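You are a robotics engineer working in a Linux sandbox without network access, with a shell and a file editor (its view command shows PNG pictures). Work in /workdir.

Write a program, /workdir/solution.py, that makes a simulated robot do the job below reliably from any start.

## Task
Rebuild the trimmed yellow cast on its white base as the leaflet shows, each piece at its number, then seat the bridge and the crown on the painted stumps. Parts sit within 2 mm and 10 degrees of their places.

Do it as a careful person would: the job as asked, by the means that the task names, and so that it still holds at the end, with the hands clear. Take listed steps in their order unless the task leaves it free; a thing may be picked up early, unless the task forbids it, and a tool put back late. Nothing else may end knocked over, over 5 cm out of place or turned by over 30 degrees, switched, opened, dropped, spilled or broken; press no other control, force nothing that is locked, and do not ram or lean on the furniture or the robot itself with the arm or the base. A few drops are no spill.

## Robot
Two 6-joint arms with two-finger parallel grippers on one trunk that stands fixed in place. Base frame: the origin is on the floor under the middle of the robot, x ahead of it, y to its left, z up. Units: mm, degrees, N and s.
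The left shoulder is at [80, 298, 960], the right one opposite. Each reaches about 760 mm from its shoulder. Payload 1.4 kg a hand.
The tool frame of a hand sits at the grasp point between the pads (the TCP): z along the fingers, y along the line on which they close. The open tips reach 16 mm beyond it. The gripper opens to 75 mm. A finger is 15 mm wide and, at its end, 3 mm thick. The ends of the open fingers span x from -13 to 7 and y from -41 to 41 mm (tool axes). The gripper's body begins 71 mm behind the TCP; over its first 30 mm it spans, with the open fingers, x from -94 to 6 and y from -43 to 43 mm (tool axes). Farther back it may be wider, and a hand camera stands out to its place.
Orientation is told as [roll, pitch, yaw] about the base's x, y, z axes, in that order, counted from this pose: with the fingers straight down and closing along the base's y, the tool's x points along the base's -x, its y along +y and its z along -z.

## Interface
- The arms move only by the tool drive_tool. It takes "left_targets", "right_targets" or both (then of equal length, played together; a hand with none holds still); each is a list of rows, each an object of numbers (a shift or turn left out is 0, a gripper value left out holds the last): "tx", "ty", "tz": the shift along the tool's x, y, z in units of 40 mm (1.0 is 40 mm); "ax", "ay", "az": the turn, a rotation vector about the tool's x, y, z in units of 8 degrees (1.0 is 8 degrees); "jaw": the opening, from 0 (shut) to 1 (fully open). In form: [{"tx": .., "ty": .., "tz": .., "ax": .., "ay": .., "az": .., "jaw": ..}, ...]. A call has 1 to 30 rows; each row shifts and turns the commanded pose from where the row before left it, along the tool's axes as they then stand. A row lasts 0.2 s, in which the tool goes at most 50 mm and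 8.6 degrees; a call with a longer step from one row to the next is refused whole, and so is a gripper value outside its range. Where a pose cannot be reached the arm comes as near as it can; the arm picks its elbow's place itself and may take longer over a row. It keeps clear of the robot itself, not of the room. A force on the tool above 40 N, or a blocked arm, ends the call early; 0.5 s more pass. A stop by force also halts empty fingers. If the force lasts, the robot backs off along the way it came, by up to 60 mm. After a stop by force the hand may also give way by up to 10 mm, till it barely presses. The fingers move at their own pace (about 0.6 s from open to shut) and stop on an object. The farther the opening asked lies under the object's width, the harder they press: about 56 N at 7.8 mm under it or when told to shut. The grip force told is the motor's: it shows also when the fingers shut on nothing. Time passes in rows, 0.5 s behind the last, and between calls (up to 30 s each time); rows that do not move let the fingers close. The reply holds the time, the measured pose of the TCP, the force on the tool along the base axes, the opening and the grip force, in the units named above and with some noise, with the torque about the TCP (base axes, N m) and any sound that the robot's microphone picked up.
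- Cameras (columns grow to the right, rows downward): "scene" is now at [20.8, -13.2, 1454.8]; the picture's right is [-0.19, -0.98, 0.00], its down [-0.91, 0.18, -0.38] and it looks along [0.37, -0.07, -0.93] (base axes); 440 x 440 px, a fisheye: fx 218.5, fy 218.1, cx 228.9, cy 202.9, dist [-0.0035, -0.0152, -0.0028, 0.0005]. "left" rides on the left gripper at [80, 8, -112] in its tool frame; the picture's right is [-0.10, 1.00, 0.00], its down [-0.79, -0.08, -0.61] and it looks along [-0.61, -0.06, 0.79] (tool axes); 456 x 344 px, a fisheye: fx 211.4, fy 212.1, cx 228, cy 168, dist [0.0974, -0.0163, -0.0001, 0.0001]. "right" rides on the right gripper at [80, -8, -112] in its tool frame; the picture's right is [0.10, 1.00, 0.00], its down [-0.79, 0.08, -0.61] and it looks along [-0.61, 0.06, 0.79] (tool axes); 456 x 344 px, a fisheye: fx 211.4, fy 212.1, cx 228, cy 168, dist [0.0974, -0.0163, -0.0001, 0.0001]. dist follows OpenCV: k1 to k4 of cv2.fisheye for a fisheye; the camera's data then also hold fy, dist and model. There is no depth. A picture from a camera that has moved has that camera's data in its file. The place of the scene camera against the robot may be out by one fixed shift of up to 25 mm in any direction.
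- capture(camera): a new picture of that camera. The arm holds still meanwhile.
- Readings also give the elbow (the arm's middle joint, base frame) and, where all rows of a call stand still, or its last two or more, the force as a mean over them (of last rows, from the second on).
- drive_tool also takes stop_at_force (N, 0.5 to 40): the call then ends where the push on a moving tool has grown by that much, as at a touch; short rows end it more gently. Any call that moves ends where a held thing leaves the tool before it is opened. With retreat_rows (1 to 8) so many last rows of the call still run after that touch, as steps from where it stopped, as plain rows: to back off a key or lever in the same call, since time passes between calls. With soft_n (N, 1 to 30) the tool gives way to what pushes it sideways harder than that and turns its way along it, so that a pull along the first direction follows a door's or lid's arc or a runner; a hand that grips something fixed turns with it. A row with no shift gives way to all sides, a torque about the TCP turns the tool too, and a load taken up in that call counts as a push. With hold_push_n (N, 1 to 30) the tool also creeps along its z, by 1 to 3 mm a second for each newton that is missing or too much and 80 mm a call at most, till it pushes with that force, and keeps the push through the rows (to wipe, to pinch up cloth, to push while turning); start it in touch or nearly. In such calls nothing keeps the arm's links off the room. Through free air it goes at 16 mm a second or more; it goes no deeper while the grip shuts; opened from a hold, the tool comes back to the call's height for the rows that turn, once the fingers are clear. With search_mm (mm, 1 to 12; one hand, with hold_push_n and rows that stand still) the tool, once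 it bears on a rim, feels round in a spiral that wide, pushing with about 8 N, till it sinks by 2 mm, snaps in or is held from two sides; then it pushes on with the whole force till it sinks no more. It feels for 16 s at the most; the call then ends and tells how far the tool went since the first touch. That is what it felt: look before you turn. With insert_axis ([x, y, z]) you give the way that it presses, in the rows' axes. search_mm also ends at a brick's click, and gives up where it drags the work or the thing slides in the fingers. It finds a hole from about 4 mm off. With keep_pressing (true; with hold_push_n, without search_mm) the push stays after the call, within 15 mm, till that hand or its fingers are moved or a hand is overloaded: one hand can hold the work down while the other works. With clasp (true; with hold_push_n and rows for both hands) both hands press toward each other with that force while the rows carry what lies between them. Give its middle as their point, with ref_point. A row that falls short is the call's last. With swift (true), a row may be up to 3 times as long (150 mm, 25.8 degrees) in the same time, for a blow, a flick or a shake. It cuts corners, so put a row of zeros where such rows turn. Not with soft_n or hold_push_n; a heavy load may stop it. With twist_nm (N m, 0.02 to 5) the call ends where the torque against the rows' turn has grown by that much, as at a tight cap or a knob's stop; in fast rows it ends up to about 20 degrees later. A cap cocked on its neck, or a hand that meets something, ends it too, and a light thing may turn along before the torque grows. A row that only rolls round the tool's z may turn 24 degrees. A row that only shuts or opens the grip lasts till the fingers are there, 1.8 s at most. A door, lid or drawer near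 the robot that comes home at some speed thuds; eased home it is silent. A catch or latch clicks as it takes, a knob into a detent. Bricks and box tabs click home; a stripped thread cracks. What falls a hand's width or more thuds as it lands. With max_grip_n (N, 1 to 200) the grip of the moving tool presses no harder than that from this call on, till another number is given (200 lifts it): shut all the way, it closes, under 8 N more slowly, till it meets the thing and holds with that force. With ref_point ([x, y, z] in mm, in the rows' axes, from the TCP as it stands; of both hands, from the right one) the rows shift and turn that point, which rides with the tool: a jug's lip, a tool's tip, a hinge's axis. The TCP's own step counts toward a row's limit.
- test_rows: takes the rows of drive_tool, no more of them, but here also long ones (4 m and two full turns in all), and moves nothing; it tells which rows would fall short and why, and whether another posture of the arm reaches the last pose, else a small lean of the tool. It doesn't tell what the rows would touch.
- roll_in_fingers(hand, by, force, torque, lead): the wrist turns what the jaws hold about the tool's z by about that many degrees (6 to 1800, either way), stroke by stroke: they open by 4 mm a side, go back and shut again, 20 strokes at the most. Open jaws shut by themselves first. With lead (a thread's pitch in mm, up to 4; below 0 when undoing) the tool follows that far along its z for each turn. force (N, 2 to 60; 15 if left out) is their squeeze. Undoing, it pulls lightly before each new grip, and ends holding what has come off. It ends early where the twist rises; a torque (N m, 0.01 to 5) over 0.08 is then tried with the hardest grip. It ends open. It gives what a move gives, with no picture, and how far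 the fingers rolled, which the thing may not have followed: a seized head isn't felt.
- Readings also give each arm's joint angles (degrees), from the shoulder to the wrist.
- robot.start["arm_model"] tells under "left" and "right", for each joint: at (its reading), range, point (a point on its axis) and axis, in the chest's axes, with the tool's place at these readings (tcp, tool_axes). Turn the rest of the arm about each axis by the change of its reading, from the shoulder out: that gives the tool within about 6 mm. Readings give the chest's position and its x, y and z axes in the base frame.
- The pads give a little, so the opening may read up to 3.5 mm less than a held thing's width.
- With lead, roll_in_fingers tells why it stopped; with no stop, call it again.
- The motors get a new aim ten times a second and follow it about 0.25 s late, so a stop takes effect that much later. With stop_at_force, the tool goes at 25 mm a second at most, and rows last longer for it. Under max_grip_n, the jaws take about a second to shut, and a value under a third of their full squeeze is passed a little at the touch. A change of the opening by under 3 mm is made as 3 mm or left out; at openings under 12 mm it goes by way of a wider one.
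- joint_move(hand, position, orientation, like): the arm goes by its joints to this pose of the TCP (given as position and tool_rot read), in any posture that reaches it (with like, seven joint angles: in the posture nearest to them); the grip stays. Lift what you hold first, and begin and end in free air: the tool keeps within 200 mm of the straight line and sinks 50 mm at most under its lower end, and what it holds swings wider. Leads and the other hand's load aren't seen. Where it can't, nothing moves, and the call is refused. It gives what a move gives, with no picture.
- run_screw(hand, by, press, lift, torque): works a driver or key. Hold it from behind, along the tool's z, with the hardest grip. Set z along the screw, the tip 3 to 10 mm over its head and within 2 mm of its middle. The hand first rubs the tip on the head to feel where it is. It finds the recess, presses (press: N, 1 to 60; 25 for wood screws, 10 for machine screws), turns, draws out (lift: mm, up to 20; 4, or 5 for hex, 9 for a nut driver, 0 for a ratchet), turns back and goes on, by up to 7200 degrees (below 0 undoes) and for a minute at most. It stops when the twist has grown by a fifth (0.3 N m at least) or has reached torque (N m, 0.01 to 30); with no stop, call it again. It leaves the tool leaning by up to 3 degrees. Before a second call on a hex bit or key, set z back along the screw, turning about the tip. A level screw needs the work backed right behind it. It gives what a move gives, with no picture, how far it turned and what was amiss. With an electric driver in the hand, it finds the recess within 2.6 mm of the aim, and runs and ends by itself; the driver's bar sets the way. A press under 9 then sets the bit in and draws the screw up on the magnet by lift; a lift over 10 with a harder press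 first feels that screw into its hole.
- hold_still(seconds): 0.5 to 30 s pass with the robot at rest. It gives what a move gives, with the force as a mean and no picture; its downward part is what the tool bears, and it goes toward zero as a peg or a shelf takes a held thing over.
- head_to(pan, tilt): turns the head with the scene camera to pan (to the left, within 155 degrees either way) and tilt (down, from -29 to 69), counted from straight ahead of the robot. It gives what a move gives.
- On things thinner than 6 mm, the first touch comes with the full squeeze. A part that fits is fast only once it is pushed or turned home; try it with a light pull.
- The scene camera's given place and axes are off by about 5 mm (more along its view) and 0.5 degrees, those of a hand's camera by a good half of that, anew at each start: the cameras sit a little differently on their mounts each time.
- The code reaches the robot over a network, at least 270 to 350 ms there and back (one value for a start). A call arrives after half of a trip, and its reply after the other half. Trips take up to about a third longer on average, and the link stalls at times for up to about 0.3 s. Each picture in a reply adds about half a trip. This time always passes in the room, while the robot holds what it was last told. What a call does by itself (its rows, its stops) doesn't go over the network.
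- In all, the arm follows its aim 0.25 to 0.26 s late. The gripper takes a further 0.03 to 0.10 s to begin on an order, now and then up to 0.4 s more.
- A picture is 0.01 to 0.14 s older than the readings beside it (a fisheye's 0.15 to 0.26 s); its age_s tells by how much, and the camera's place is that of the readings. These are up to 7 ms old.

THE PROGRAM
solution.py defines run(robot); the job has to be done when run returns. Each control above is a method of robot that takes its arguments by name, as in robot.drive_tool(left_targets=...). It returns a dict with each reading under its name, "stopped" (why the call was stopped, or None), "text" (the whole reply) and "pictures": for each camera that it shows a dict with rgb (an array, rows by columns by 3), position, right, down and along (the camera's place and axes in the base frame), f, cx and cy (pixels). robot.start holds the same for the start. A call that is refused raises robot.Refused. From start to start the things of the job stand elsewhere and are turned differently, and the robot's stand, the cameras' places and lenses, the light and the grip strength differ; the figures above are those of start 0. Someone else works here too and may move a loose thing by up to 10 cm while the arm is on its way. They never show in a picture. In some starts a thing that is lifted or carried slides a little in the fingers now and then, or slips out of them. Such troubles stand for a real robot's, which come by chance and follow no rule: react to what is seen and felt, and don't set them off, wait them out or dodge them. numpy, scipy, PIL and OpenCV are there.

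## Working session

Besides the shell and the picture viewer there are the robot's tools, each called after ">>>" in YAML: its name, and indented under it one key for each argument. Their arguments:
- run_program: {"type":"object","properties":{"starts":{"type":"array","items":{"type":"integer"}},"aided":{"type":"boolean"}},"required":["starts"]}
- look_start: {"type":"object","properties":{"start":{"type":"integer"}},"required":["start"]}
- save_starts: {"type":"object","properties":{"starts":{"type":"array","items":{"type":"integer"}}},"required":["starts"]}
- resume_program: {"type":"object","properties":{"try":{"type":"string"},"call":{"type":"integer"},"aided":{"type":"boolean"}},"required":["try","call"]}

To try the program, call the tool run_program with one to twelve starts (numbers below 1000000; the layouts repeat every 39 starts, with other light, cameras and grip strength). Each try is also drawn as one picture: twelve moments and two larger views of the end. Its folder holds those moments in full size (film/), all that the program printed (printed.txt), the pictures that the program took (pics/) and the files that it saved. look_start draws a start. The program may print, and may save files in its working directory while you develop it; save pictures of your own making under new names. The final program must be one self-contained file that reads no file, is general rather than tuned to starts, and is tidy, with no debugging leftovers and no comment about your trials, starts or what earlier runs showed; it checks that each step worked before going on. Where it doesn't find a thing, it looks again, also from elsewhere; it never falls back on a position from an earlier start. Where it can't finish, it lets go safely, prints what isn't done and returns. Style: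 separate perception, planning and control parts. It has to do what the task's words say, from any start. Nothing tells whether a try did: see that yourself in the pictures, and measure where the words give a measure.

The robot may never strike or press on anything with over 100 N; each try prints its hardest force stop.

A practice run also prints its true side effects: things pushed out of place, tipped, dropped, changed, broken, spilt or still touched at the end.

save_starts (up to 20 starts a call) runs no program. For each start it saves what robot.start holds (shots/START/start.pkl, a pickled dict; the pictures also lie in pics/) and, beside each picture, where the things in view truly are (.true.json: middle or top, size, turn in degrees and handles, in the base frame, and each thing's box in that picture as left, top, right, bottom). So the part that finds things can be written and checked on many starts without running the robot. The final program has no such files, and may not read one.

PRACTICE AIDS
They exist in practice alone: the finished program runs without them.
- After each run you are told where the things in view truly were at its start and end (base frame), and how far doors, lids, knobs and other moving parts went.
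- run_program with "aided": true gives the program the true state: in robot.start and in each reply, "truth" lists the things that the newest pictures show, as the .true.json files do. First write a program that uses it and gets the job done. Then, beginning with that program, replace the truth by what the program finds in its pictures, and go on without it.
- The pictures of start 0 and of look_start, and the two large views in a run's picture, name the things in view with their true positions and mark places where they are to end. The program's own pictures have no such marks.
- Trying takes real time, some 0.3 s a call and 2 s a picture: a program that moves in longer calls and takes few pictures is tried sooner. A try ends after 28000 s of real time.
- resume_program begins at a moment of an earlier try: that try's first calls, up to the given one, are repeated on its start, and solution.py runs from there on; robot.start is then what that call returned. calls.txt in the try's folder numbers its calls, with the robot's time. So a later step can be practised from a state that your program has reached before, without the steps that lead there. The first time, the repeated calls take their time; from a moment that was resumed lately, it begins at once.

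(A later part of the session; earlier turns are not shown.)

```bash
cd /workdir && cat src/20_models.py src/50_room.py
```

```text
# ======================================================================================
# The things of the job, as shapes.
# ======================================================================================

BENCH = 740.0
BASE_HEIGHT = 54.0

# In the base's frame the top face is at z = 0 and the front teeth are toward -y.
BASE_OUTLINE = [(12.01, -40.81), (30.22, -30.70), (41.23, -8.66), (41.24, 23.52), (30.16, 35.65)]
# Sockets 1 to 7: x, y, the angle of the outward direction, and the outer and inner widths.
SOCKETS = [(-25.49, 12.54, 185.4, 5.35, 3.68), (-23.89, 2.18, 193.5, 5.35, 3.68), (-21.04, -6.49, 203.1, 5.35, 3.68),
           (-11.57, -19.51, 234.6, 9.34, 5.75), (14.63, -16.95, 316.2, 9.34, 5.75), (23.99, 2.22, 346.5, 5.35, 3.68),
           (25.60, 12.55, 354.6, 5.35, 3.68)]
SOCKET_LENGTH = 8.03
BASE_DIGITS = [(-37.2, 11.3), (-35.3, -0.5), (-31.6, -10.9), (-18.2, -28.9), (23.0, -24.9), (35.2, -0.4), (37.2, 12.3)]


def prism(outline, bottom, top):
    return [(x, y, z) for z in (bottom, top) for x, y in outline]


def box(low, high):
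    return np.array(list(itertools.product(*zip(low, high))), float)


def ring(radius, count=16):
    angles = np.arange(count) * 2 * np.pi / count
    return radius * np.c_[np.cos(angles), np.sin(angles)]


def socket_pose(index):
    """A socket's mouth in the base's frame: its -y points out of the arch."""
    x, y, outward, _, _ = SOCKETS[index]
    return shift(x, y, 0) @ turn("z", outward + 90)


def base_shape():
    outline = BASE_OUTLINE + [(-x, y) for x, y in BASE_OUTLINE[::-1]]
    half, holes = SOCKET_LENGTH / 2, []
    for index, (_, _, _, outer, inner) in enumerate(SOCKETS):
        mouth = [(-outer / 2, -half, 0), (outer / 2, -half, 0), (inner / 2, half, 0), (-inner / 2, half, 0)]
        holes.append((apply(socket_pose(index), mouth), (0, 0, 1), "dark"))
    return Shape([(prism(outline, -13, 0), "white"), (prism(ring(49), -16, -12), "hidden")], holes, spacing=1.3)


BASE = base_shape()

# The cast is an arch that is sawn into seven pieces. Places on it are lengths from the front's middle.
# A piece's frame is at the root of its peg, with x along the arch and -y pointing out of it.
PIECE_NAMES = ("red die", "gap piece", "blue die", "short front piece", "long front piece", "green die", "molar piece")
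ENDS = ((-52.9, -43.7), (-42.9, -32.75), (-32.05, -25.3), (-24.55, -0.05), (0.3, 32.15), (32.8, 42.9), (43.6, 52.85))
PEG_PLACES = (-48.3, -37.82, -28.64, -12.31, 16.31, 37.82, 48.3)
PEG_LENGTH, STUMP_FOOT, STUMP_HEIGHT, RIM_GAP = 9.8, 13.3, 4.6, 0.2
# Half of a cross-section, as (y, z).
DIE_SECTION = ((7, 0), (7, 10.4), (3.5, STUMP_FOOT))
GAP_SECTION = ((7, 0), (7, 9.85), (2.5, 12.45))
GUM_SECTION = ((7, 0), (7, 9.85), (4.4, 12.7), (2.2, 14.2))
# Place, width, depth, height, and the share of the width and of the depth that is left near the top.
TEETH = ((2.4, 4.1, 5.6, 21.2, 1.0, 0.54), (8.2, 4.9, 5.5, 21.3, 1.0, 0.54), (14.65, 6.1, 7.0, 20.9, 0.82, 0.59),
         (21.4, 5.6, 8.1, 19.8, 1.0, 0.94), (28.6, 6.4, 8.3, 19.7, 0.91, 0.94), (48.3, 9.3, 9.7, 20.8, 1.0, 0.98))
# Length, outer width and inner width, at the root and at the tip.
SMALL_PEG, LARGE_PEG = ((7.1, 3.8, 2.8), (5.8, 2.6, 1.85)), ((7.1, 7.9, 4.9), (5.6, 6.5, 4.1))
# The colour, and the width and depth at the foot and at the top.
STUMPS = {0: ("red", (5.5, 6.0), (4.2, 4.8)), 2: ("blue", (3.3, 5.1), (2.4, 3.9)), 5: ("green", (5.5, 6.0), (4.2, 4.8))}
# The porcelain teeth, by the piece that they sit on: width, depth and height of the rim and of three rings.
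CAPS = {0: ((7.3, 8.2, 0), (9.2, 10.3, 2.8), (9.5, 10.0, 5.5), (7.7, 7.9, 7.6)),
        1: ((5.4, 4.9, 1.2), (10.3, 10.5, 3.0), (10.5, 10.1, 5.6), (8.3, 7.7, 7.7)),
        2: ((4.8, 6.3, 0), (6.6, 8.5, 3.4), (6.8, 8.0, 5.7), (4.4, 6.4, 7.8)),
        5: ((7.2, 7.5, 0), (9.8, 10.4, 3.0), (9.6, 9.9, 4.9), (8.4, 8.2, 7.0))}
# The racks: a board, and the height at which the porcelain sits on its posts.
RACK_SIZE, RACK_TOP, POST_HEIGHT = (48.0, 190.0), 14.8, 7.5


def arch_pose(place):
    x = 26.04 * np.sin(np.linspace(-1.5, 1.5, 601))
    y = 23.83 - 46.87 * (1 - np.abs(x / 26.04) ** 2.25) ** (1 / 2.25)
    length = np.r_[0, np.cumsum(np.hypot(np.diff(x), np.diff(y)))]
    angle = np.degrees(np.arctan2(np.gradient(y), np.gradient(x)))
    x, y, angle = (np.interp(place + length[-1] / 2, length, column) for column in (x, y, angle))
    return shift(x, y, 0) @ turn("z", angle)


def oval(width, depth, height, corners=8):
    circle = ring(1, 2 * corners)[1::2]
    outline = np.sign(circle) * np.abs(circle) ** 0.77 * [width, depth] * (0.49 + 0.24 / corners)
    return np.c_[outline, np.full(corners, height)]


def oblong(width, depth, height):
    return np.array([(x * width / 2, y * depth / 2, height) for x, y in ((-1, -1), (1, -1), (1, 1), (-1, 1))])


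def tooth(width, depth, height, upper_width, upper_depth):
    upper = width * upper_width, depth * upper_depth
    return np.vstack([oval(0.8 * width, 0.8 * depth, 12.6), oval(width, depth, 15.1),
                      oval(*upper, height - 1.7), oval(0.65 * upper[0], 0.6 * upper[1], height)])


def piece_shape(index):
    own = inverse(arch_pose(PEG_PLACES[index]))
    start, end = ENDS[index]
    teeth = [(side * place, size) for place, *size in TEETH for side in (-1, 1)
             if start < side * place < end and index not in STUMPS]
    half = DIE_SECTION if index in STUMPS else GUM_SECTION if teeth else GAP_SECTION
    section = [(0, side * y - 0.2 * (len(teeth) > 1), z) for y, z in half for side in (-1, 1)]
    slices = [apply(own @ arch_pose(place), section) for place in np.linspace(start, end, max(1, len(teeth)) + 1)]
    parts = [(np.vstack(pair), "yellow") for pair in zip(slices, slices[1:])]
    parts += [(apply(own @ arch_pose(place), tooth(*size)), "yellow") for place, size in teeth]
    peg = zip(LARGE_PEG if len(teeth) > 1 else SMALL_PEG, (0.3, -PEG_LENGTH))
    parts.append(([(side * width / 2, y * length / 2, z) for (length, outer, inner), z in peg
                   for y, width in ((-1, outer), (1, inner)) for side in (-1, 1)], "yellow"))
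    if index in STUMPS:
        colour, foot, top = STUMPS[index]
        parts.append((np.vstack([oblong(*foot, STUMP_FOOT - 0.1), oblong(*top, STUMP_FOOT + STUMP_HEIGHT)]), colour))
    return Shape(parts)


def porcelain_shape(middle, indices):
    """Porcelain teeth in the frame of the middle one, which is at the level of their rims."""
    parts, hollows = [], []
    for index in indices:
        rim, *rings = CAPS[index]
        pose = inverse(arch_pose(PEG_PLACES[middle])) @ arch_pose(PEG_PLACES[index])
        points = np.vstack([oblong(*rim) if index in STUMPS else oval(*rim)] + [oval(*size, 12) for size in rings])
        parts.append((apply(pose, points), "porcelain"))
        if index in STUMPS:
            hollows.append((apply(pose, oblong(rim[0] - 1, rim[1] - 1, 0)[::-1]), (0, 0, -1), "dark"))
    return Shape(parts, hollows)


def centre_of_mass(shape):
    return np.average([points.mean(0) for points in shape.parts], 0, [ConvexHull(points).volume for points in shape.parts])


def resting_poses(shape):
    """The poses in which a shape lies on the plane z = 0, the steadiest first. Of near ones, the squarest counts."""
    middle, hull, found = centre_of_mass(shape), ConvexHull(shape.corners), []
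    for plane in np.unique(hull.equations.round(3), axis=0):
        axes = Rotation.align_vectors([[0, 0, -1]], [plane[:3]])[0].as_matrix()
        points = (shape.corners - middle) @ axes.T
        height = -points[:, 2].min()
        foot = ConvexHull(points[points[:, 2] < 0.25 - height, :2], qhull_options="QJ")
        steadiness, square = -foot.equations[:, 2].max() / height, np.abs(plane[:3]).max() > 0.98
        if steadiness > (-0.02 if square else 0.045):
            found.append((square, steadiness, shift(0, 0, height) @ make_pose(axes) @ shift(*-middle)))
    poses = []
    for _, steadiness, pose in sorted(found, key=lambda item: item[:2], reverse=True):
        if all(pose[2, :3] @ other[2, :3] < 0.95 for _, other in poses):
            poses.append((steadiness, pose))
    return [pose for _, pose in sorted(poses, key=lambda item: -item[0])]


def rack_shape(middle=None, indices=()):
    """The bit of a rack under a part, in that part's frame, with the posts for those porcelain teeth."""
    top = -POST_HEIGHT if indices else 0.0
    posts = [(apply(inverse(arch_pose(PEG_PLACES[middle])) @ arch_pose(PEG_PLACES[index]),
                    np.vstack([oblong(*STUMPS[index][1], z) for z in (top, 0)])), "porcelain") for index in indices]
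    return Shape([(box((-20, -20, top - RACK_TOP), (20, 20, top)), "wood")] + posts, spacing=20)


@dataclass(eq=False)
class Part:
    """A thing to be placed: its seat in the base's frame, and how high over that it enters.

    It stands upright on the plane z = -foot of its own frame. In a rack, its origin is at the height racked.
    On the bench it stays in its rests; let go in one of its leans, it falls upright.
    """
    name: str
    shape: Shape
    material: str
    seat: np.ndarray
    entry: float
    foot: float
    racked: float
    rack: Shape

    def __post_init__(self):
        self.hull = self.shape.corners[ConvexHull(self.shape.corners).vertices]
        self.middle = middle_of(self.hull)
        self.wide = np.ptp(self.hull[:, 0]) > 20
        self.upright = shift(*-self.middle[:2], self.foot)
        rests, self.leans = [pose for pose in resting_poses(self.shape) if lean(pose) > 15], []
        if self.material == "porcelain":
            rests = [pose for pose in rests if lean(pose) > 80 and np.abs(pose[2, :2 - self.wide]).min() < 0.2]
            leans = [turn(axis, angle) @ self.upright for axis in "xy" for angle in (-27, 27)]
            self.leans = [shift(0, 0, -apply(pose, self.hull)[:, 2].min()) @ pose for pose in leans]
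        self.rests = [self.upright] + rests


PIECES = [Part(name, piece_shape(index), "yellow", arch_pose(PEG_PLACES[index]), PEG_LENGTH, PEG_LENGTH, RACK_TOP, rack_shape())
          for index, name in enumerate(PIECE_NAMES)]
BRIDGE, CROWN = (Part(name, porcelain_shape(middle, indices), "porcelain", PIECES[middle].seat @ shift(0, 0, STUMP_FOOT + RIM_GAP),
                      STUMP_HEIGHT - RIM_GAP, 0.0, RACK_TOP + POST_HEIGHT, rack_shape(middle, [k for k in indices if k in STUMPS]))
                 for name, middle, indices in (("bridge", 1, (0, 1, 2)), ("crown", 5, (5,))))
PARTS = PIECES + [BRIDGE, CROWN]


def set_in_order(parts):
    return [part for part in PARTS if part in parts]


@functools.lru_cache(maxsize=None)
def cast_shape(seated):
    """The base with those parts in their seats."""
    lumps = list(zip(BASE.parts, BASE.materials))
    for part in seated:
        lumps += [(apply(part.seat, points), material) for points, material in zip(part.shape.parts, part.shape.materials)]
    return Shape(lumps, [mark for mark, piece in zip(BASE.marks, PIECES) if piece not in seated], spacing=1.3)


# The leaflet's frame is on the bench under the middle of its lower edge, with y toward its back.
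LEAFLET_WIDTH, LEAFLET_LENGTH, LEAFLET_LEAN, LEAFLET_DEPTH = 420.0, 297.0, 30.0, 193.0
LEAFLET_FACE = shift(0, 0, 7.5) @ turn("x", -LEAFLET_LEAN)
LEAFLET = Shape([(apply(LEAFLET_FACE, box((-LEAFLET_WIDTH / 2, 0, 0), (LEAFLET_WIDTH / 2, 1, LEAFLET_LENGTH))), "white")], spacing=6)

# The hand, in its tool frame.
CAMERA_AXES = np.array([[-0.0978, 0.9952, 0.0], [-0.7864, -0.0773, -0.6127], [-0.6098, -0.0599, 0.7903]]).T
FULL_OPENING = 75.0


def camera_mount(hand):
    mirror = np.diag([1.0, 1.0 if hand == "left" else -1.0, 1.0])
    axes = mirror @ CAMERA_AXES @ np.diag([mirror[1, 1], 1, 1])
    return make_pose(Rotation.from_matrix(axes).as_matrix(), mirror @ [80, 8, -112])


# Cuts through a finger: z, the x of its back edge, and from the closing plane the y of the inner
# and outer face at its front edge and of the inner face at its back edge.
FINGER_FRONT = 6.0
FINGER_CUTS = ((15.4, -6.7, 0.0, 2.55, 0.0), (-11.7, -32.0, 1.2, 7.44, 1.2), (-38.0, -64.0, 3.0, 18.4, 5.0), (-60.0, -90.0, 4.0, 24.0, 6.0))
# The corners of a finger's inner face, and the point between the pads that a grip is steered by.
PAD_CORNERS = np.array([(6.5, 0, 16), (-5.5, 0, 16), (-32, 0, -11.7), (-64, 0, -38), (6.5, 0, -38)])
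PAD_MIDDLE = np.array([0.0, 0.0, 12.0])


@functools.lru_cache(maxsize=None)
def fingers_shape(tenths):
    """Both fingers in the tool's frame, at an opening in tenths of a mm."""
    parts = []
    for side in (-1, 1):
        cuts = [[(x, side * (tenths / 20 + y), z) for x, y in ((FINGER_FRONT, inner), (FINGER_FRONT, outer), (back, rear), (back, rear + 0.5 * outer))]
                for z, back, inner, outer, rear in FINGER_CUTS]
        parts += [(cuts[0] + cuts[1], "black"), (cuts[1] + cuts[2], "black"), (cuts[2] + cuts[3], "hidden")]
    return Shape(parts, spacing=1.5)


def fingers(opening):
    return fingers_shape(max(0, round(10 * opening)))


# ======================================================================================
# Planning: what stands in the way.
# ======================================================================================

def box_surface(low, high, spacing):
    """Points all over the faces of a box."""
    axes = [np.linspace(a, b, max(2, int(np.ceil((b - a) / spacing)) + 1)) for a, b in zip(low, high)]
    points = np.array(list(itertools.product(*axes)))
    return points[(np.isclose(points, low) | np.isclose(points, high)).any(1)]


HAND_BODY = np.vstack([box_surface((-94, -45, -88), (6, 45, -71), 18), box_surface((-94, -60, -130), (6, 60, -101), 30),
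                       box_surface((-84, -40, -270), (-4, 40, -160), 45),
                       box_surface((62, -24, -132), (100, 24, -94), 16), box_surface((20, -12, -150), (50, 12, -125), 30)])
HAND_CORNERS = HAND_BODY[ConvexHull(HAND_BODY).vertices]


def finger_points(opening):
    """Points on the fingers, close together near the tips."""
    z = np.array([16, 13, 10, 6, 1, -5, -12, -21, -32, -45, -58.0])
    cuts = np.array(FINGER_CUTS)[::-1]
    back, inner, outer = (np.interp(z, cuts[:, 0], cuts[:, k]) for k in (1, 2, 3))
    x = np.linspace(back, FINGER_FRONT + 0.5, 6)
    return np.vstack([np.stack(np.broadcast_arrays(x, side * (opening / 2 + y), z), -1).reshape(-1, 3)
                      for side in (-1, 1) for y in (inner, outer)])


def carried(poses, points):
    """Points of the tool at each of a stack of tool poses."""
    return points @ np.swapaxes(poses[..., :3, :3], -1, -2) + poses[..., None, :3, 3]


class Room:
    """The bench, the leaflet with the wall behind it, the base, the parts, the other clutter and the robot's trunk."""

    def __init__(self):
        self.leaflet, self.leaflet_doubt = None, 40.0
        self.base = None
        self.loose, self.last_seen = {}, {}
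        self.seated = []
        self.survey = Survey()
        self.heights = self.wide_heights = np.full(GRID.shape[:2], CLUTTER)
        self.open_bench = np.zeros(GRID.shape[:2], bool)

    def lose(self, part, point):
        """Notes that a part is no longer known to lie anywhere, and where it last was."""
        self.loose.pop(part, None)
        self.last_seen[part] = point

    def map_heights(self, unknown=()):
        """Takes over the survey's heights, less the known parts; the unknown spots count as tall."""
        heights, racks = self.survey.heights(), self.survey.racks()
        self.open_bench = self.survey.bench()
        for find in self.loose.values():
            outline = cv2.convexHull(np.c_[cell_of(apply(find.pose, find.part.hull))][:, ::-1].astype(np.int32))
            under = cv2.dilate(cv2.fillConvexPoly(np.zeros(heights.shape, np.uint8), outline, 1), disc(2)) > 0
            self.survey.cleared[under] = np.where(racks[under] | find.racked, RACK_TOP, 0)
        heights = np.minimum(heights, self.survey.cleared)
        self.open_bench |= self.survey.cleared == 0
        for spot in unknown:
            under = np.linalg.norm(GRID[..., :2] - spot[:2], axis=2) < 20
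            heights[under] = np.maximum(heights[under], 36)
            self.open_bench &= ~under
        heights[self.from_rim(GRID) < 4] = 0
        heights[self.from_leaflet(GRID + [0, 0, 10]) + self.leaflet_doubt < 3] = 0
        heights = ndimage.grey_opening(np.float32(heights), 2)
        self.heights, self.wide_heights = cv2.dilate(heights, disc(1)), cv2.dilate(heights, disc(5))

    def bodies(self, ignore=None):
        """The shapes and poses of the parts, but for one."""
        return ([(find.part.shape, find.pose) for find in self.loose.values() if find.part is not ignore]
                + [(part.shape, self.base @ part.seat) for part in self.seated if part is not ignore])

    def from_leaflet(self, points):
        x, y, z = np.moveaxis(apply(inverse(self.leaflet), points), -1, 0)
        slope = np.radians(LEAFLET_LEAN)
        face = (z - 7.5) * np.sin(slope) - y * np.cos(slope)
        board = np.maximum.reduce([np.abs(x) - LEAFLET_WIDTH / 2, face, -y - 3, z - 7.5 - LEAFLET_LENGTH * np.cos(slope)])
        return np.minimum(board, LEAFLET_DEPTH - 20 - y) - self.leaflet_doubt

    def from_rim(self, points):
        """How far points are outside the base, as seen from above."""
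        return np.linalg.norm(points[..., :2] - self.base[:2, 3], axis=-1) - 51

    def from_base(self, points):
        """The base's table overhangs its foot."""
        outside, z = self.from_rim(points), points[..., 2] - self.base[2, 3]
        return np.maximum(z, np.minimum(outside + 7, np.maximum(outside, -20 - z)))

    @staticmethod
    def from_trunk(points):
        return np.maximum(points[..., 0] - 165, points[..., 2] - 920)

    def distances(self, points, ignore=None, wide=False):
        """About how far each point is from everything but the ignored part."""
        heights = self.wide_heights if wide else self.heights
        distance = np.minimum.reduce([points[..., 2] - BENCH - heights[cell_of(points)],
                                      self.from_leaflet(points), self.from_base(points), self.from_trunk(points)])
        low = points[..., 2] < BENCH + BASE_HEIGHT + 45
        points, nearest = points[low], distance[low]
        for shape, pose in self.bodies(ignore):
            near = ((points - pose[:3, 3]) ** 2).sum(-1) < 48 ** 2
            if near.any():
                nearest[near] = np.minimum(nearest[near], shape.distance(apply(inverse(pose), points[near])))
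        distance[low] = nearest
        return distance

    def hidden(self, point, eyes, ignore=None, near=16):
        """How deep things may reach into the lines of sight from some eyes to a point, but for those near it."""
        points = point + np.multiply.outer(np.arange(near, 100, 6.0), unit(eyes - point))
        return np.clip(-self.distances(points, ignore).min(0), 0, 15)

    def clearance(self, poses, opening, ignore=None, load=None):
        """For tool poses: the room left to the hand's body, and to its fingers and their load."""
        fingers = finger_points(opening) if load is None else np.vstack([finger_points(opening), load])
        return [self.distances(carried(poses, points), ignore, wide).min(-1) for points, wide in ((HAND_BODY, True), (fingers, False))]
```

```bash
cd /workdir && cat dev/t_tr.py; grep -n "CK" runs/043_start5/say.txt | tail -3; tail -60 runs/043_start5/say.txt | cut -c1-200; cat runs/043_start5/printed.txt | cut -c1-160 | head -30
```

```text
# say.txt with the true pose of the part beside each line
exec(open("dev/env.py").read())
d='runs/'+sys.argv[1]; lo,hi=int(sys.argv[2]),int(sys.argv[3]); name=sys.argv[4]
L=pickle.load(open(d+'/log.pkl','rb')); ev=[]; last=None
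for e in L:
    if lo<=e['call']<=hi:
        if e['kind']=='shot' and e.get('truth'):
            t=[t for t in e['truth'] if name in t['name']]
            if t:
                t=t[0]; k=np.r_[t['centre'],t['tilt'],t['yaw']]
                own=[T for p,T in e['parts'] if name in p.name]; P=[p for p in PARTS if name in p.name][0]
                if last is None or (np.abs(k-last)[:4].max()>4 and e['what']!='held') or abs(k[3]-last[3])>6 or e.get('first'):
                    ev.append((e['call'],'    true %s t%d y%d'%(np.int32(k[:3]),k[3],k[4])+(' | %s %s l%d %.2f'%(e['what'],np.int32(apply(own[0],P.middle)),lean(own[0]),e['score']) if own else '')))
                last=k
        if e['kind']=='examine' and e['finds'] and name in e['finds'][0][0] and e['count']>0 and e['finds'][0][2]>0.8:
            ev.append((e['call'],'    exam l%d %s %.2f'%(lean(e['finds'][0][1]),e['finds'][0][1][2,:2].round(1),e['finds'][0][2])))
tr=[l[9:75].strip() for l in open(d+'/printed.txt') if l.startswith('Trouble')]
for l in open(d+'/say.txt'):
    a=l.split(); c=int(a[0]); s=' '.join(a[1:]) if len(a)>1 else 'TROUBLE '+(tr.pop(0) if tr else '')
    if lo<=c<=hi: ev.append((c+.5,s[:130]))
for c,s in sorted(ev): print(int(c),s)
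36:489 CK 6
47:632 CK 7
53:707 CK 8
1227 put 112 1 [3. -2.1 4.1 -0.4 -0.3 0.3] -0.9
1245 pick crown right tilt 37 off 0.1 tries 0 [-0.8 -0.5 0.7] w 9.7 8.5 sc 1.23 sank [-0.1 -0. -0.1]
1256 put 27 2 [3.6 2.2 2.3 0.4 -0. -1.2] 0.5
1301 pick crown right tilt 8 off 2.4 tries 2 [0.6 0.3 -0.8] w 10.2 8.5 sc 1.20 sank [0.3 0.4 0.2]
1312 put 93 2 [0. -1.6 3.1 -0.2 0.3 0.1] 0.3
1333 pick crown right tilt -25 off 2.2 tries 0 [0.9 -1.2 0.5] w 10.3 9.0 sc 1.20 sank [-0.1 -0.1 0.3]
1343 put 27 1 [3.8 3. 5.3 0.3 0.3 -0.7] 0.2
1381 pick crown right tilt -32 off 2.8 tries 0 [-0. -0.4 0.8] w 9.7 8.5 sc 1.10 sank [-0.4 -0.4 0.1]
1392 put 112 2 [2.1 1.6 1.2 0.2 0.1 -0.1] 0.3
1398
1416 pick crown left tilt -44 off 2.2 tries 2 [-0.2 1.3 -0.4] w 9.7 8.5 sc 1.24 sank [-0. 0. -0.]
1426 put 27 1 [1.3 -2.4 9.3 -0.1 -0. 0.3] -0.5
1480 pick crown left tilt -30 off 2.4 tries 1 [-1.2 -0.5 -0.4] w 9.7 8.5 sc 1.28 sank [-0.1 0.1 -0.]
1490 put 27 1 [0.2 0.6 4.8 0.2 0. -0.] -0.0
1536 pick crown right tilt 2 off 1.8 tries 0 [0.9 -0. 0.4] w 10.2 9.0 sc 1.20 sank [0.1 0.2 -0.1]
1547 put 93 1 [-0.2 -0.1 1.6 -0.1 0.3 -0.] 0.9
1565 pick crown right tilt 25 off 3.3 tries 0 [1.4 -0.8 -0.5] w 10.3 8.7 sc 1.14 sank [0.2 0.4 0.5]
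1575 put 27 1 [2. 2. 3.1 0.7 0. -1.1] 0.3
1612 pick crown left tilt -21 off 2.4 tries 0 [0.3 1.1 0.8] w 10.3 8.8 sc 1.04 sank [0.2 -0.2 0.1]
1622 put 27 1 [2.2 -5. 7.9 0.1 -0.2 -0.5] -0.7
1658 pick crown left tilt 11 off 2.4 tries 0 [-0.1 0.4 -0.] w 10.3 8.5 sc 1.11 sank [0.6 -0.3 0.8]
1668 put 27 1 [1.5 -1.6 7.2 -0.1 -0.1 -0.1] 0.3
1705 pick crown right tilt 33 off 0.1 tries 0 [-0.5 -1. 0.5] w 9.7 8.4 sc 1.21 sank [-0.7 -0.2 0.]
1716 put 112 1 [-1.3 1. -1.3 0.3 0.3 0.1] 0.6
1722
1735 pick crown right tilt 36 off 3.3 tries 0 [-1.8 1.1 -0.1] w 9.7 8.7 sc 1.10 sank [0.3 0.4 0.1]
1745 put 112 1 [1.4 0.8 4.1 -0.2 -0.2 -0.2] -0.1
1764 pick crown right tilt 37 off 3.9 tries 0 [-0.7 1.1 0.5] w 9.7 8.5 sc 1.18 sank [0.6 0.8 0.4]
1774 put 27 1 [4.5 2.9 2.9 0.3 -0.4 0.1] -0.3
1815 pick crown left tilt 2 off 3.8 tries 2 [0.4 -0.4 -0.] w 9.7 8.7 sc 1.12 sank [0.2 -0.2 -0.]
1829 put 112 4 [0.3 -0.2 4.3 -0. -0.1 0.2] -1.0
1847 pick crown left tilt 37 off 4.8 tries 0 [-1.3 0.2 0.5] w 9.7 8.5 sc 1.15 sank [0.1 -0.1 0.1]
1858 put 27 2 [-0.8 1.5 4.1 -0.2 -0.3 -0.] 0.4
1898 pick crown left tilt 4 off 2.0 tries 1 [0.6 -0.6 -0.8] w 10.2 9.0 sc 1.15 sank [-0.2 -0.2 -0.]
1909 put 93 2 [0.1 0. 5.8 0.2 0. 0.3] 0.1
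1933 pick crown right tilt -40 off 2.9 tries 3 [0.4 1.4 0.6] w 10.2 9.0 sc 0.90 sank [0.1 0.1 0.1]
1943 put 27 1 [2.5 3.6 2.3 0. -0.2 0.4] 0.4
1984 pick crown left tilt 18 off 4.1 tries 2 [-0.9 0.4 -0.4] w 9.7 8.4 sc 1.27 sank [0.1 -0.2 -0.]
1994 put 112 1 [0.4 0. 3.7 -0.5 -0.4 0.4] -0.5
2000
2014 pick crown right tilt 36 off 0.2 tries 0 [1. 1. 0.3] w 9.7 8.5 sc 1.25 sank [0.5 0.3 -0.1]
2025 put 27 2 [2.6 3.3 4. 0.2 -0.1 -0.1] 0.2
2071 pick crown right tilt -25 off 2.2 tries 1 [-0.3 0. 0.7] w 9.7 8.5 sc 1.36 sank [-0.2 -0.2 0.1]
2082 put 112 2 [-1.2 -1.2 0.8 -0. 0.1 -0.] 0.9
2100 pick crown right tilt -44 off 3.2 tries 0 [-0.2 1.1 0.4] w 9.7 8.5 sc 1.17 sank [-0. -0.1 -0.2]
2110 put 27 1 [2.9 2.2 3.1 0.1 0.2 -0.] 0.2
2148 pick crown left tilt -35 off 2.7 tries 0 [-0.2 0.2 0.] w 9.7 8.5 sc 1.08 sank [0.5 -0.4 0.2]
2158 put 112 1 [8.3 -2.9 4.3 -0.2 -0.2 0.1] -0.9
2168
2180
2219 pick crown left tilt 17 off 2.5 tries 2 [-0.7 1. 0.1] w 9.7 8.4 sc 1.24 sank [0.3 -0.2 -0.]
2229 put 112 1 [2.8 -1.7 6.4 -0.2 -0.2 0.] -0.5
2257 pick crown right tilt -44 off -0.8 tries 3 [-1.4 -0.8 0.1] w 9.7 8.5 sc 1.03 sank [0.4 0.4 0.2]
2268 put 27 1 [0.3 0.7 6.1 0.2 0.3 -0.] 0.3
2310 pick crown right tilt 8 off 0.2 tries 2 [0.1 0.2 -0.5] w 10.3 8.8 sc 0.92 sank [0.1 0.1 0.1]
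2320 put 93 1 [-0.2 -1.1 6.6 -0.4 -0.3 0.4] -0.3
2339 pick crown right tilt 26 off 4.2 tries 1 [0.9 0.2 0.2] w 10.3 8.7 sc 1.15 sank [0.2 0.4 -0.]
2350 put 27 2 [-1.2 -1.2 1.9 -0.2 0.1 0.3] 0.9
2387
2387 cpu 701 t None
Trouble: the blue die is not where it was
Trouble: the blue die is not where it was
Trouble: the molar piece is not where it was
Trouble: the left arm was stopped: stopped in row 2 (left hand): the held thing left the tool; the commanded pose is now the measured one
Trouble: the fingers do not hold the crown as meant
Trouble: the crown does not go in
Trouble: the crown has been moved
Trouble: the fingers do not hold the crown as meant
Trouble: no grip on the crown has led to its seat
Trouble: no grip on the crown has led to its seat
Trouble: no grip on the crown has led to its seat
Trouble: the crown has been moved
Trouble: the crown is not where it was
Trouble: the crown is not where it was
^
  File "solution.py", line 2854, in persist
    self.recover(trouble)
    ~~~~~~~~~~~~^^^^^^^^^
  File "solution.py", line 2829, in recover
    say(); budget() #DEV
           ~~~~~~^^
  File "solution.py", line 3008, in budget
    if len(TROUBLES)>=LIMIT: raise RuntimeError('too many troubles')
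                             ^^^^^^^^^^^^^^^^^^^^^^^^^^^^^^^^^^^^^^^
RuntimeError: too many troubles
```

```bash
cd /workdir && grep -n "CK" runs/043_start10/say.txt | tail -3; tail -50 runs/043_start10/say.txt | cut -c1-200; cat runs/043_start10/printed.txt | cut -c1-160 | head -30
```

```text
30:411 CK 6
38:510 CK 7
44:565 CK 8
611
648 pick crown right tilt 17 off 1.1 tries 1 [-1.1 0. 0.6] w 10.3 8.8 sc 1.11 sank [0.2 0.1 0.1]
658 put 27 1 [-2.4 -0.4 2.8 0.1 0.1 0.5] -0.3
718 pick crown right tilt -24 off 1.8 tries 1 [0.7 0.2 0.7] w 10.3 5.0 sc 0.97 sank [0.5 -1. 1.4]
718
795 pick crown right tilt -41 off 0.3 tries 1 [1.4 -0.1 -0.6] w 10.3 9.0 sc 1.24 sank [-0. -0. 0.1]
806 put 180 2 [1.5 1.1 2.6 0.3 -0.5 0.2] -0.2
825 pick crown right tilt 23 off 1.3 tries 1 [1.1 0.5 0.4] w 9.7 8.7 sc 1.18 sank [-0.7 -0.3 0.1]
835 put 112 1 [0.6 -0.2 2.9 0.2 -0.1 0.1] -0.8
845
861 pick crown right tilt 1 off 0.7 tries 1 [0.5 0.6 0.1] w 9.7 8.7 sc 1.19 sank [0.2 -0.1 0.1]
872 put 112 2 [-1.6 -0.3 0.3 -0.1 0.1 0.1] 0.7
890 pick crown left tilt 37 off 4.0 tries 0 [1.1 0.4 0.8] w 9.7 8.6 sc 0.98 sank [0.6 -0.9 -0.]
900 put 27 1 [2.4 -3.3 3.9 -0.2 -0.1 -0.2] 0.7
942 pick crown left tilt 4 off 3.7 tries 2 [0.9 -0.3 0.8] w 10.2 8.9 sc 1.10 sank [-0.2 0.3 0.3]
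953 put 93 2 [0.1 2. 4.5 0. -0.1 0.] 0.4
967
1004 pick crown right tilt 22 off 1.4 tries 1 [-0.3 0.9 0.8] w 10.3 8.8 sc 1.07 sank [-0.2 -0.1 0.2]
1014 put 93 1 [2.1 3.3 8. 0.2 -0.1 -0.2] -0.9
1028
1044 via ready
1046 via ready
1066
1082 via ready
1084 via ready
1097
1113 via ready
1115 via ready
1137 pick crown right tilt 14 off 2.6 tries 1 [0.3 -1.1 0.1] w 10.3 0.0 sc 0.95 sank [0.4 1. 2.4]
1137
1150 via ready
1178 pick crown right tilt 17 off 7.0 tries 3 [0.7 0.9 0.5] w 10.3 0.6 sc 1.18 sank [-0. -0. 0.3]
1178
1214 pick crown left tilt 28 off 5.1 tries 1 [-1.2 -0.6 0.4] w 10.3 8.7 sc 1.05 sank [-1.1 0.8 0.4]
1225 put 27 2 [-1.2 3.2 6.4 0.6 0.1 -1.2] -0.3
1244 via ready
1264 pick crown right tilt 33 off 1.1 tries 0 [-0.4 -0.9 -0.2] w 9.7 8.4 sc 1.05 sank [-0.3 -0. 0.4]
1274 put 112 1 [-0.1 0.6 1. 0.3 -0.3 0.9] -0.3
1287
1326 pick crown right tilt 16 off 1.7 tries 1 [-0.1 -0.4 0.8] w 9.7 8.5 sc 1.19 sank [-0.2 -0.1 0.2]
1329
1331
1332
1340 put 27 1 [1.3 -0.3 1.8 0.2 -0.3 -0.8] -0.5
1386 pick crown right tilt -35 off 0.6 tries 4 [0.6 1. -0.2] w 10.2 8.9 sc 1.18 sank [-0.2 -0.1 -0.]
1396 put 27 1 [0.5 -0.5 4. 0.1 -0.1 -0.1] 0.3
1434 pick crown right tilt 18 off 1.6 tries 0 [-0.1 0.2 0.5] w 10.3 8.9 sc 1.16 sank [-0.1 -0.1 0.2]
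1445 put 27 2 [-2.2 -0.9 0.7 -0.2 0.4 0.5] 0.6
1486 pick crown right tilt 40 off 3.6 tries 1 [-0.4 0.6 0.1] w 10.3 0.1 sc 1.16 sank [-0.2 -0. -0.1]
1486 cpu 534 t 3804.5
Trouble: the crown is not where it was
Trouble: the fingers do not hold the crown as meant
Trouble: the crown has been moved
Trouble: the fingers do not get down beside the crown
Trouble: the fingers do not get down beside the crown
Trouble: the crown is not where it was
Trouble: the fingers do not get down beside the crown
Trouble: the fingers do not hold the crown as meant
Trouble: the fingers do not hold the crown as meant
Trouble: the fingers do not get down beside the crown
Trouble: no grip takes the crown to its seat
Trouble: no grip takes the crown to its seat
Trouble: no grip takes the crown to its seat
   self.place(part)
    ~~~~~~~~~~^^^^^^
  File "solution.py", line 2920, in place
    self.persist(attempt, 14, "the %s is not seated" % part.name)
    ~~~~~~~~~~~~^^^^^^^^^^^^^^^^^^^^^^^^^^^^^^^^^^^^^^^^^^^^^^^^^
  File "solution.py", line 2860, in persist
    raise Hopeless("%s (%s)" % (failure, trouble))
<run_path>.Hopeless: the crown is not seated (the fingers do not hold the crown as meant)
```

```bash
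cd /workdir && python dev/t_tr.py 043_start5 707 1720 crown | cut -c1-130 | head -150
```

```text
707     true [554   2 766] t0 y-45
707 CK 8
707 check [-0. -0.2 0.2 -0.6] 1.15
710     true [554   2 766] t0 y-45 | sight [553   3 768] l0 1.11
725 TROUBLE the left arm was stopped: stopped in row 2 (left hand): the held t
730     true [563  -6 766] t0 y-48 | sight [561  -4 769] l0 1.07
753 TROUBLE the fingers do not hold the crown as meant
753 pick crown left tilt -22 off None tries 8 [-0.2 -0.9 0.2] w 10.3 0.0 sc 1.07 sank [0.1 -0. 1.3]
772     exam l0 [0. 0.] 1.12
775     true [576 -17 766] t0 y-55 | sight [574 -16 768] l0 1.07
784 pick crown left tilt -30 off None tries 2 [0.2 -0.9 0.7] w 10.2 9.0 sc 1.07 sank [2.3 -1.4 3.2]
787 slid [-4.2 0. -3.4 0.2 0.4 -0.4]
832 TROUBLE the crown does not go in
832 out [1.3 -2.3 8.7] [0.6 -0.2 8.6] [-6.2 0.6 8.7] [-6. 0.3 8.6] [-4.7 -0.1 9.1] [-0.6 -0.3 8.6] [-3.3 0.3 8.5] [-4. -1.2 4.8] P
837     true [380  65 771] t26 y-101 | held [381  67 774] l26 1.36
841 put 27 1 [0.2 -0.8 6.6 0.1 0. 0.2] -0.7
867     exam l94 [1.  0.1] 1.03
870     exam l83 [ 1. -0.] 1.01
873     exam l85 [-1.  0.] 1.13
877     true [382  67 744] t0 y-99 | sight [381  64 740] l85 1.19
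889 pick crown left tilt 18 off 3.1 tries 1 [1.2 0.6 0.1] w 10.3 8.8 sc 1.18 sank [-0. 0. 0.4]
895     true [382  68 772] t58 y-42 | held [382  67 774] l27 1.12
900 put 27 2 [2.4 -1.6 4.6 -0. -0. -0.] 0.1
921     exam l169 [0.1 0.1] 1.06
923     exam l170 [0.1 0.2] 1.07
926     exam l170 [0.1 0.1] 1.09
929     true [376  74 744] t172 y131 | sight [378  83 744] l171 1.02
938 pick crown right tilt -47 off None tries 2 [0.4 0.5 -0.3] w 8.9 8.3 sc 1.02 sank [0.4 0.2 0.3]
944     true [393 -26 784] t95 y15 | held [394 -22 773] l93 1.19
948 put 93 1 [2.2 0.8 2.1 0.2 -0.2 0.1] -0.9
954     true [391  -9 745] t89 y12 | sight [391  -8 750] l93 1.10
958     true [391  -9 745] t89 y12 | sight [392 -12 745] l93 1.35
968 pick crown left tilt -26 off 3.3 tries 1 [-0.6 -0.1 0.5] w 10.3 8.5 sc 1.17 sank [0.1 -0.1 -0.1]
974     true [443  10 770] t155 y-49 | held [443   8 775] l27 1.30
978 put 27 1 [1.6 -2. 8.6 -0. -0. -0.4] -0.1
998     exam l170 [-0.1 -0.1] 1.18
1001     true [442   8 744] t172 y-45 | sight [435  16 736] l170 1.35
1001 TROUBLE the crown has been moved
1007     true [442   8 744] t172 y-45 | sight [443  11 738] l170 1.23
1017 pick crown right tilt 22 off -0.5 tries 1 [0.1 0.1 0.9] w 9.7 9.0 sc 1.09 sank [-0.6 -0.3 -0.2]
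1024     true [414 -74 774] t115 y127 | held [414 -73 772] l112 0.64
1028 put 112 1 [-0. 0.5 -0.2 -0.1 0.2 -0.6] 0.7
1034     true [417 -74 745] t90 y128 | sight [418 -75 745] l112 1.02
1037     true [417 -74 745] t90 y128 | sight [418 -73 746] l111 1.00
1047 pick crown right tilt 37 off 3.4 tries 1 [-1.5 0.7 -0.4] w 9.7 8.7 sc 1.15 sank [0.3 0.3 0.1]
1053     true [393 -22 771] t6 y-110 | held [392 -20 771] l26 1.09
1057 put 27 1 [5.3 3.5 1.4 0.2 -0.3 -0.2] 0.2
1077     exam l87 [ 1. -0.] 1.19
1080     exam l84 [-1.   0.1] 1.11
1083     exam l84 [ 1.  -0.1] 1.19
1087     true [400 -18 744] t0 y-107 | sight [398 -22 750] l85 1.18
1096 TROUBLE the fingers do not hold the crown as meant
1096 pick crown left tilt 10 off None tries 2 [1. -0.6 -1.] w 10.3 0.0 sc 1.18 sank [0.5 -2. 2.9]
1113     exam l87 [-1.  0.] 1.07
1116     exam l93 [-1.  -0.1] 1.06
1118     exam l91 [-1.  -0.1] 1.08
1122     true [400 -21 744] t0 y-108 | sight [396 -19 750] l91 0.87
1136 pick crown right tilt 1 off -0.6 tries 3 [0.3 0. 0.6] w 10.2 8.5 sc 0.92 sank [0.2 0.2 1.]
1147 put 93 2 [-0.8 -0.2 3.4 -0.2 0. -0.1] -0.1
1153     true [392 -20 744] t0 y29 | sight [393 -21 746] l92 1.08
1157     true [392 -20 744] t0 y29 | sight [393 -25 742] l92 1.27
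1171 pick crown left tilt -25 off 3.4 tries 1 [-0.8 -0. -0.3] w 10.3 8.4 sc 1.02 sank [-0. 0.1 -0.1]
1177     true [395 -18 767] t66 y-49 | held [394 -19 772] l27 1.31
1181 put 27 1 [1.7 -2.8 7.9 0.3 -0.3 -0.1] 0.8
1201     exam l171 [-0.1  0.1] 1.25
1204     exam l171 [-0.1  0.1] 1.19
1206     exam l171 [-0.1  0.1] 1.17
1209     true [389 -28 744] t175 y-42 | sight [386 -28 740] l171 1.21
1217 pick crown left tilt 24 off 4.5 tries 0 [-0.5 -1. 0.3] w 9.7 8.5 sc 1.20 sank [0. -0. -0.6]
1223     true [380  71 772] t117 y39 | held [381  69 774] l111 0.41
1227 put 112 1 [3. -2.1 4.1 -0.4 -0.3 0.3] -0.9
1233     true [383  69 745] t114 y37 | sight [386  64 744] l111 0.95
1237     true [383  69 745] t114 y37 | sight [382  72 745] l111 1.12
1245 pick crown right tilt 37 off 0.1 tries 0 [-0.8 -0.5 0.7] w 9.7 8.5 sc 1.23 sank [-0.1 -0. -0.1]
1251     true [380  69 771] t30 y-180 | held [381  70 772] l27 1.10
1256 put 27 2 [3.6 2.2 2.3 0.4 -0. -1.2] 0.5
1277     exam l89 [-0.3  0.9] 1.11
1279     exam l80 [1.  0.2] 1.21
1282     exam l82 [1.  0.2] 1.19
1287     true [384  71 744] t0 y178 | sight [378  68 734] l82 1.23
1301 pick crown right tilt 8 off 2.4 tries 2 [0.6 0.3 -0.8] w 10.2 8.5 sc 1.20 sank [0.3 0.4 0.2]
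1307     true [357  21 774] t15 y44 | held [355  21 774] l93 0.40
1312 put 93 2 [0. -1.6 3.1 -0.2 0.3 0.1] 0.3
1318     true [358  19 744] t0 y44 | sight [357  21 741] l92 1.26
1321     true [358  19 744] t0 y44 | sight [360  22 742] l92 1.16
1333 pick crown right tilt -25 off 2.2 tries 0 [0.9 -1.2 0.5] w 10.3 9.0 sc 1.20 sank [-0.1 -0.1 0.3]
1339     true [383  68 774] t65 y-52 | held [382  70 775] l27 1.30
1343 put 27 1 [3.8 3. 5.3 0.3 0.3 -0.7] 0.2
1364     exam l176 [ 0. -0.] 1.05
1366     exam l176 [ 0.1 -0. ] 1.18
1369     exam l175 [ 0.1 -0. ] 1.14
1373     true [389  63 744] t175 y131 | sight [390  65 745] l176 1.07
1381 pick crown right tilt -32 off 2.8 tries 0 [-0. -0.4 0.8] w 9.7 8.5 sc 1.10 sank [-0.4 -0.4 0.1]
1387     true [383  65 775] t113 y40 | held [383  68 774] l112 1.19
1392 put 112 2 [2.1 1.6 1.2 0.2 0.1 -0.1] 0.3
1398     true [386  65 745] t108 y39 | sight [386  67 743] l111 1.23
1398 TROUBLE no grip on the crown has led to its seat
1404     true [386  65 745] t108 y39 | sight [387  63 747] l111 1.32
1416 pick crown left tilt -44 off 2.2 tries 2 [-0.2 1.3 -0.4] w 9.7 8.5 sc 1.24 sank [-0. 0. -0.]
1422     true [382  72 774] t23 y-40 | held [381  70 774] l27 1.30
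1426 put 27 1 [1.3 -2.4 9.3 -0.1 -0. 0.3] -0.5
1458     exam l89 [0. 1.] 1.27
1460     exam l89 [ 1. -0.] 1.27
1463     exam l89 [-0. -1.] 1.31
1466     true [368  46 745] t90 y-8 | sight [365  42 746] l89 1.27
1480 pick crown left tilt -30 off 2.4 tries 1 [-1.2 -0.5 -0.4] w 9.7 8.5 sc 1.28 sank [-0.1 0.1 -0.]
1486     true [383  71 772] t28 y-19 | held [382  69 774] l27 1.26
1490 put 27 1 [0.2 0.6 4.8 0.2 0. -0.] -0.0
1515     exam l91 [1.  0.1] 1.08
1518     exam l89 [1.  0.1] 1.21
1521     exam l87 [1.  0.1] 1.16
1526     true [380  67 744] t0 y-21 | sight [380  67 746] l87 1.25
1536 pick crown right tilt 2 off 1.8 tries 0 [0.9 -0. 0.4] w 10.2 9.0 sc 1.20 sank [0.1 0.2 -0.1]
1547 put 93 1 [-0.2 -0.1 1.6 -0.1 0.3 -0.] 0.9
1553     true [383  66 744] t0 y140 | sight [382  69 745] l92 1.17
1557     true [383  66 744] t0 y140 | sight [382  68 739] l92 1.22
1565 pick crown right tilt 25 off 3.3 tries 0 [1.4 -0.8 -0.5] w 10.3 8.7 sc 1.14 sank [0.2 0.4 0.5]
1571     true [383  69 774] t66 y96 | held [383  70 775] l26 0.86
1575 put 27 1 [2. 2. 3.1 0.7 0. -1.1] 0.3
1596     exam l84 [-0.1  1. ] 1.35
1598     exam l87 [-1.  0.] 1.37
1600     exam l88 [-1. -0.] 1.32
1604     true [388  53 745] t90 y-63 | sight [389  51 745] l88 1.28
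1612 pick crown left tilt -21 off 2.4 tries 0 [0.3 1.1 0.8] w 10.3 8.8 sc 1.04 sank [0.2 -0.2 0.1]
1618     true [395 -18 769] t29 y42 | held [394 -19 774] l27 1.26
1622 put 27 1 [2.2 -5. 7.9 0.1 -0.2 -0.5] -0.7
1642     exam l79 [0.9 0.3] 1.25
1645     exam l78 [-1.  -0.2] 1.21
1647     exam l85 [-1.  -0.2] 1.10
1650     true [395 -24 744] t0 y44 | sight [393 -25 744] l85 1.11
1658 pick crown left tilt 11 off 2.4 tries 0 [-0.1 0.4 -0.] w 10.3 8.5 sc 1.11 sank [0.6 -0.3 0.8]
1664     true [398 -21 769] t61 y0 | held [395 -22 774] l27 0.91
1668 put 27 1 [1.5 -1.6 7.2 -0.1 -0.1 -0.1] 0.3
1688     exam l175 [0.  0.1] 1.27
1691     exam l176 [0.  0.1] 1.23
1693     exam l176 [-0.   0.1] 1.13
1697     true [387 -23 744] t175 y-162 | sight [388 -19 735] l176 1.30
1705 pick crown right tilt 33 off 0.1 tries 0 [-0.5 -1. 0.5] w 9.7 8.4 sc 1.21 sank [-0.7 -0.2 0.]
1712     true [420 -74 776] t112 y41 | held [418 -72 774] l112 0.58
1716 put 112 1 [-1.3 1. -1.3 0.3 0.3 0.1] 0.6
```

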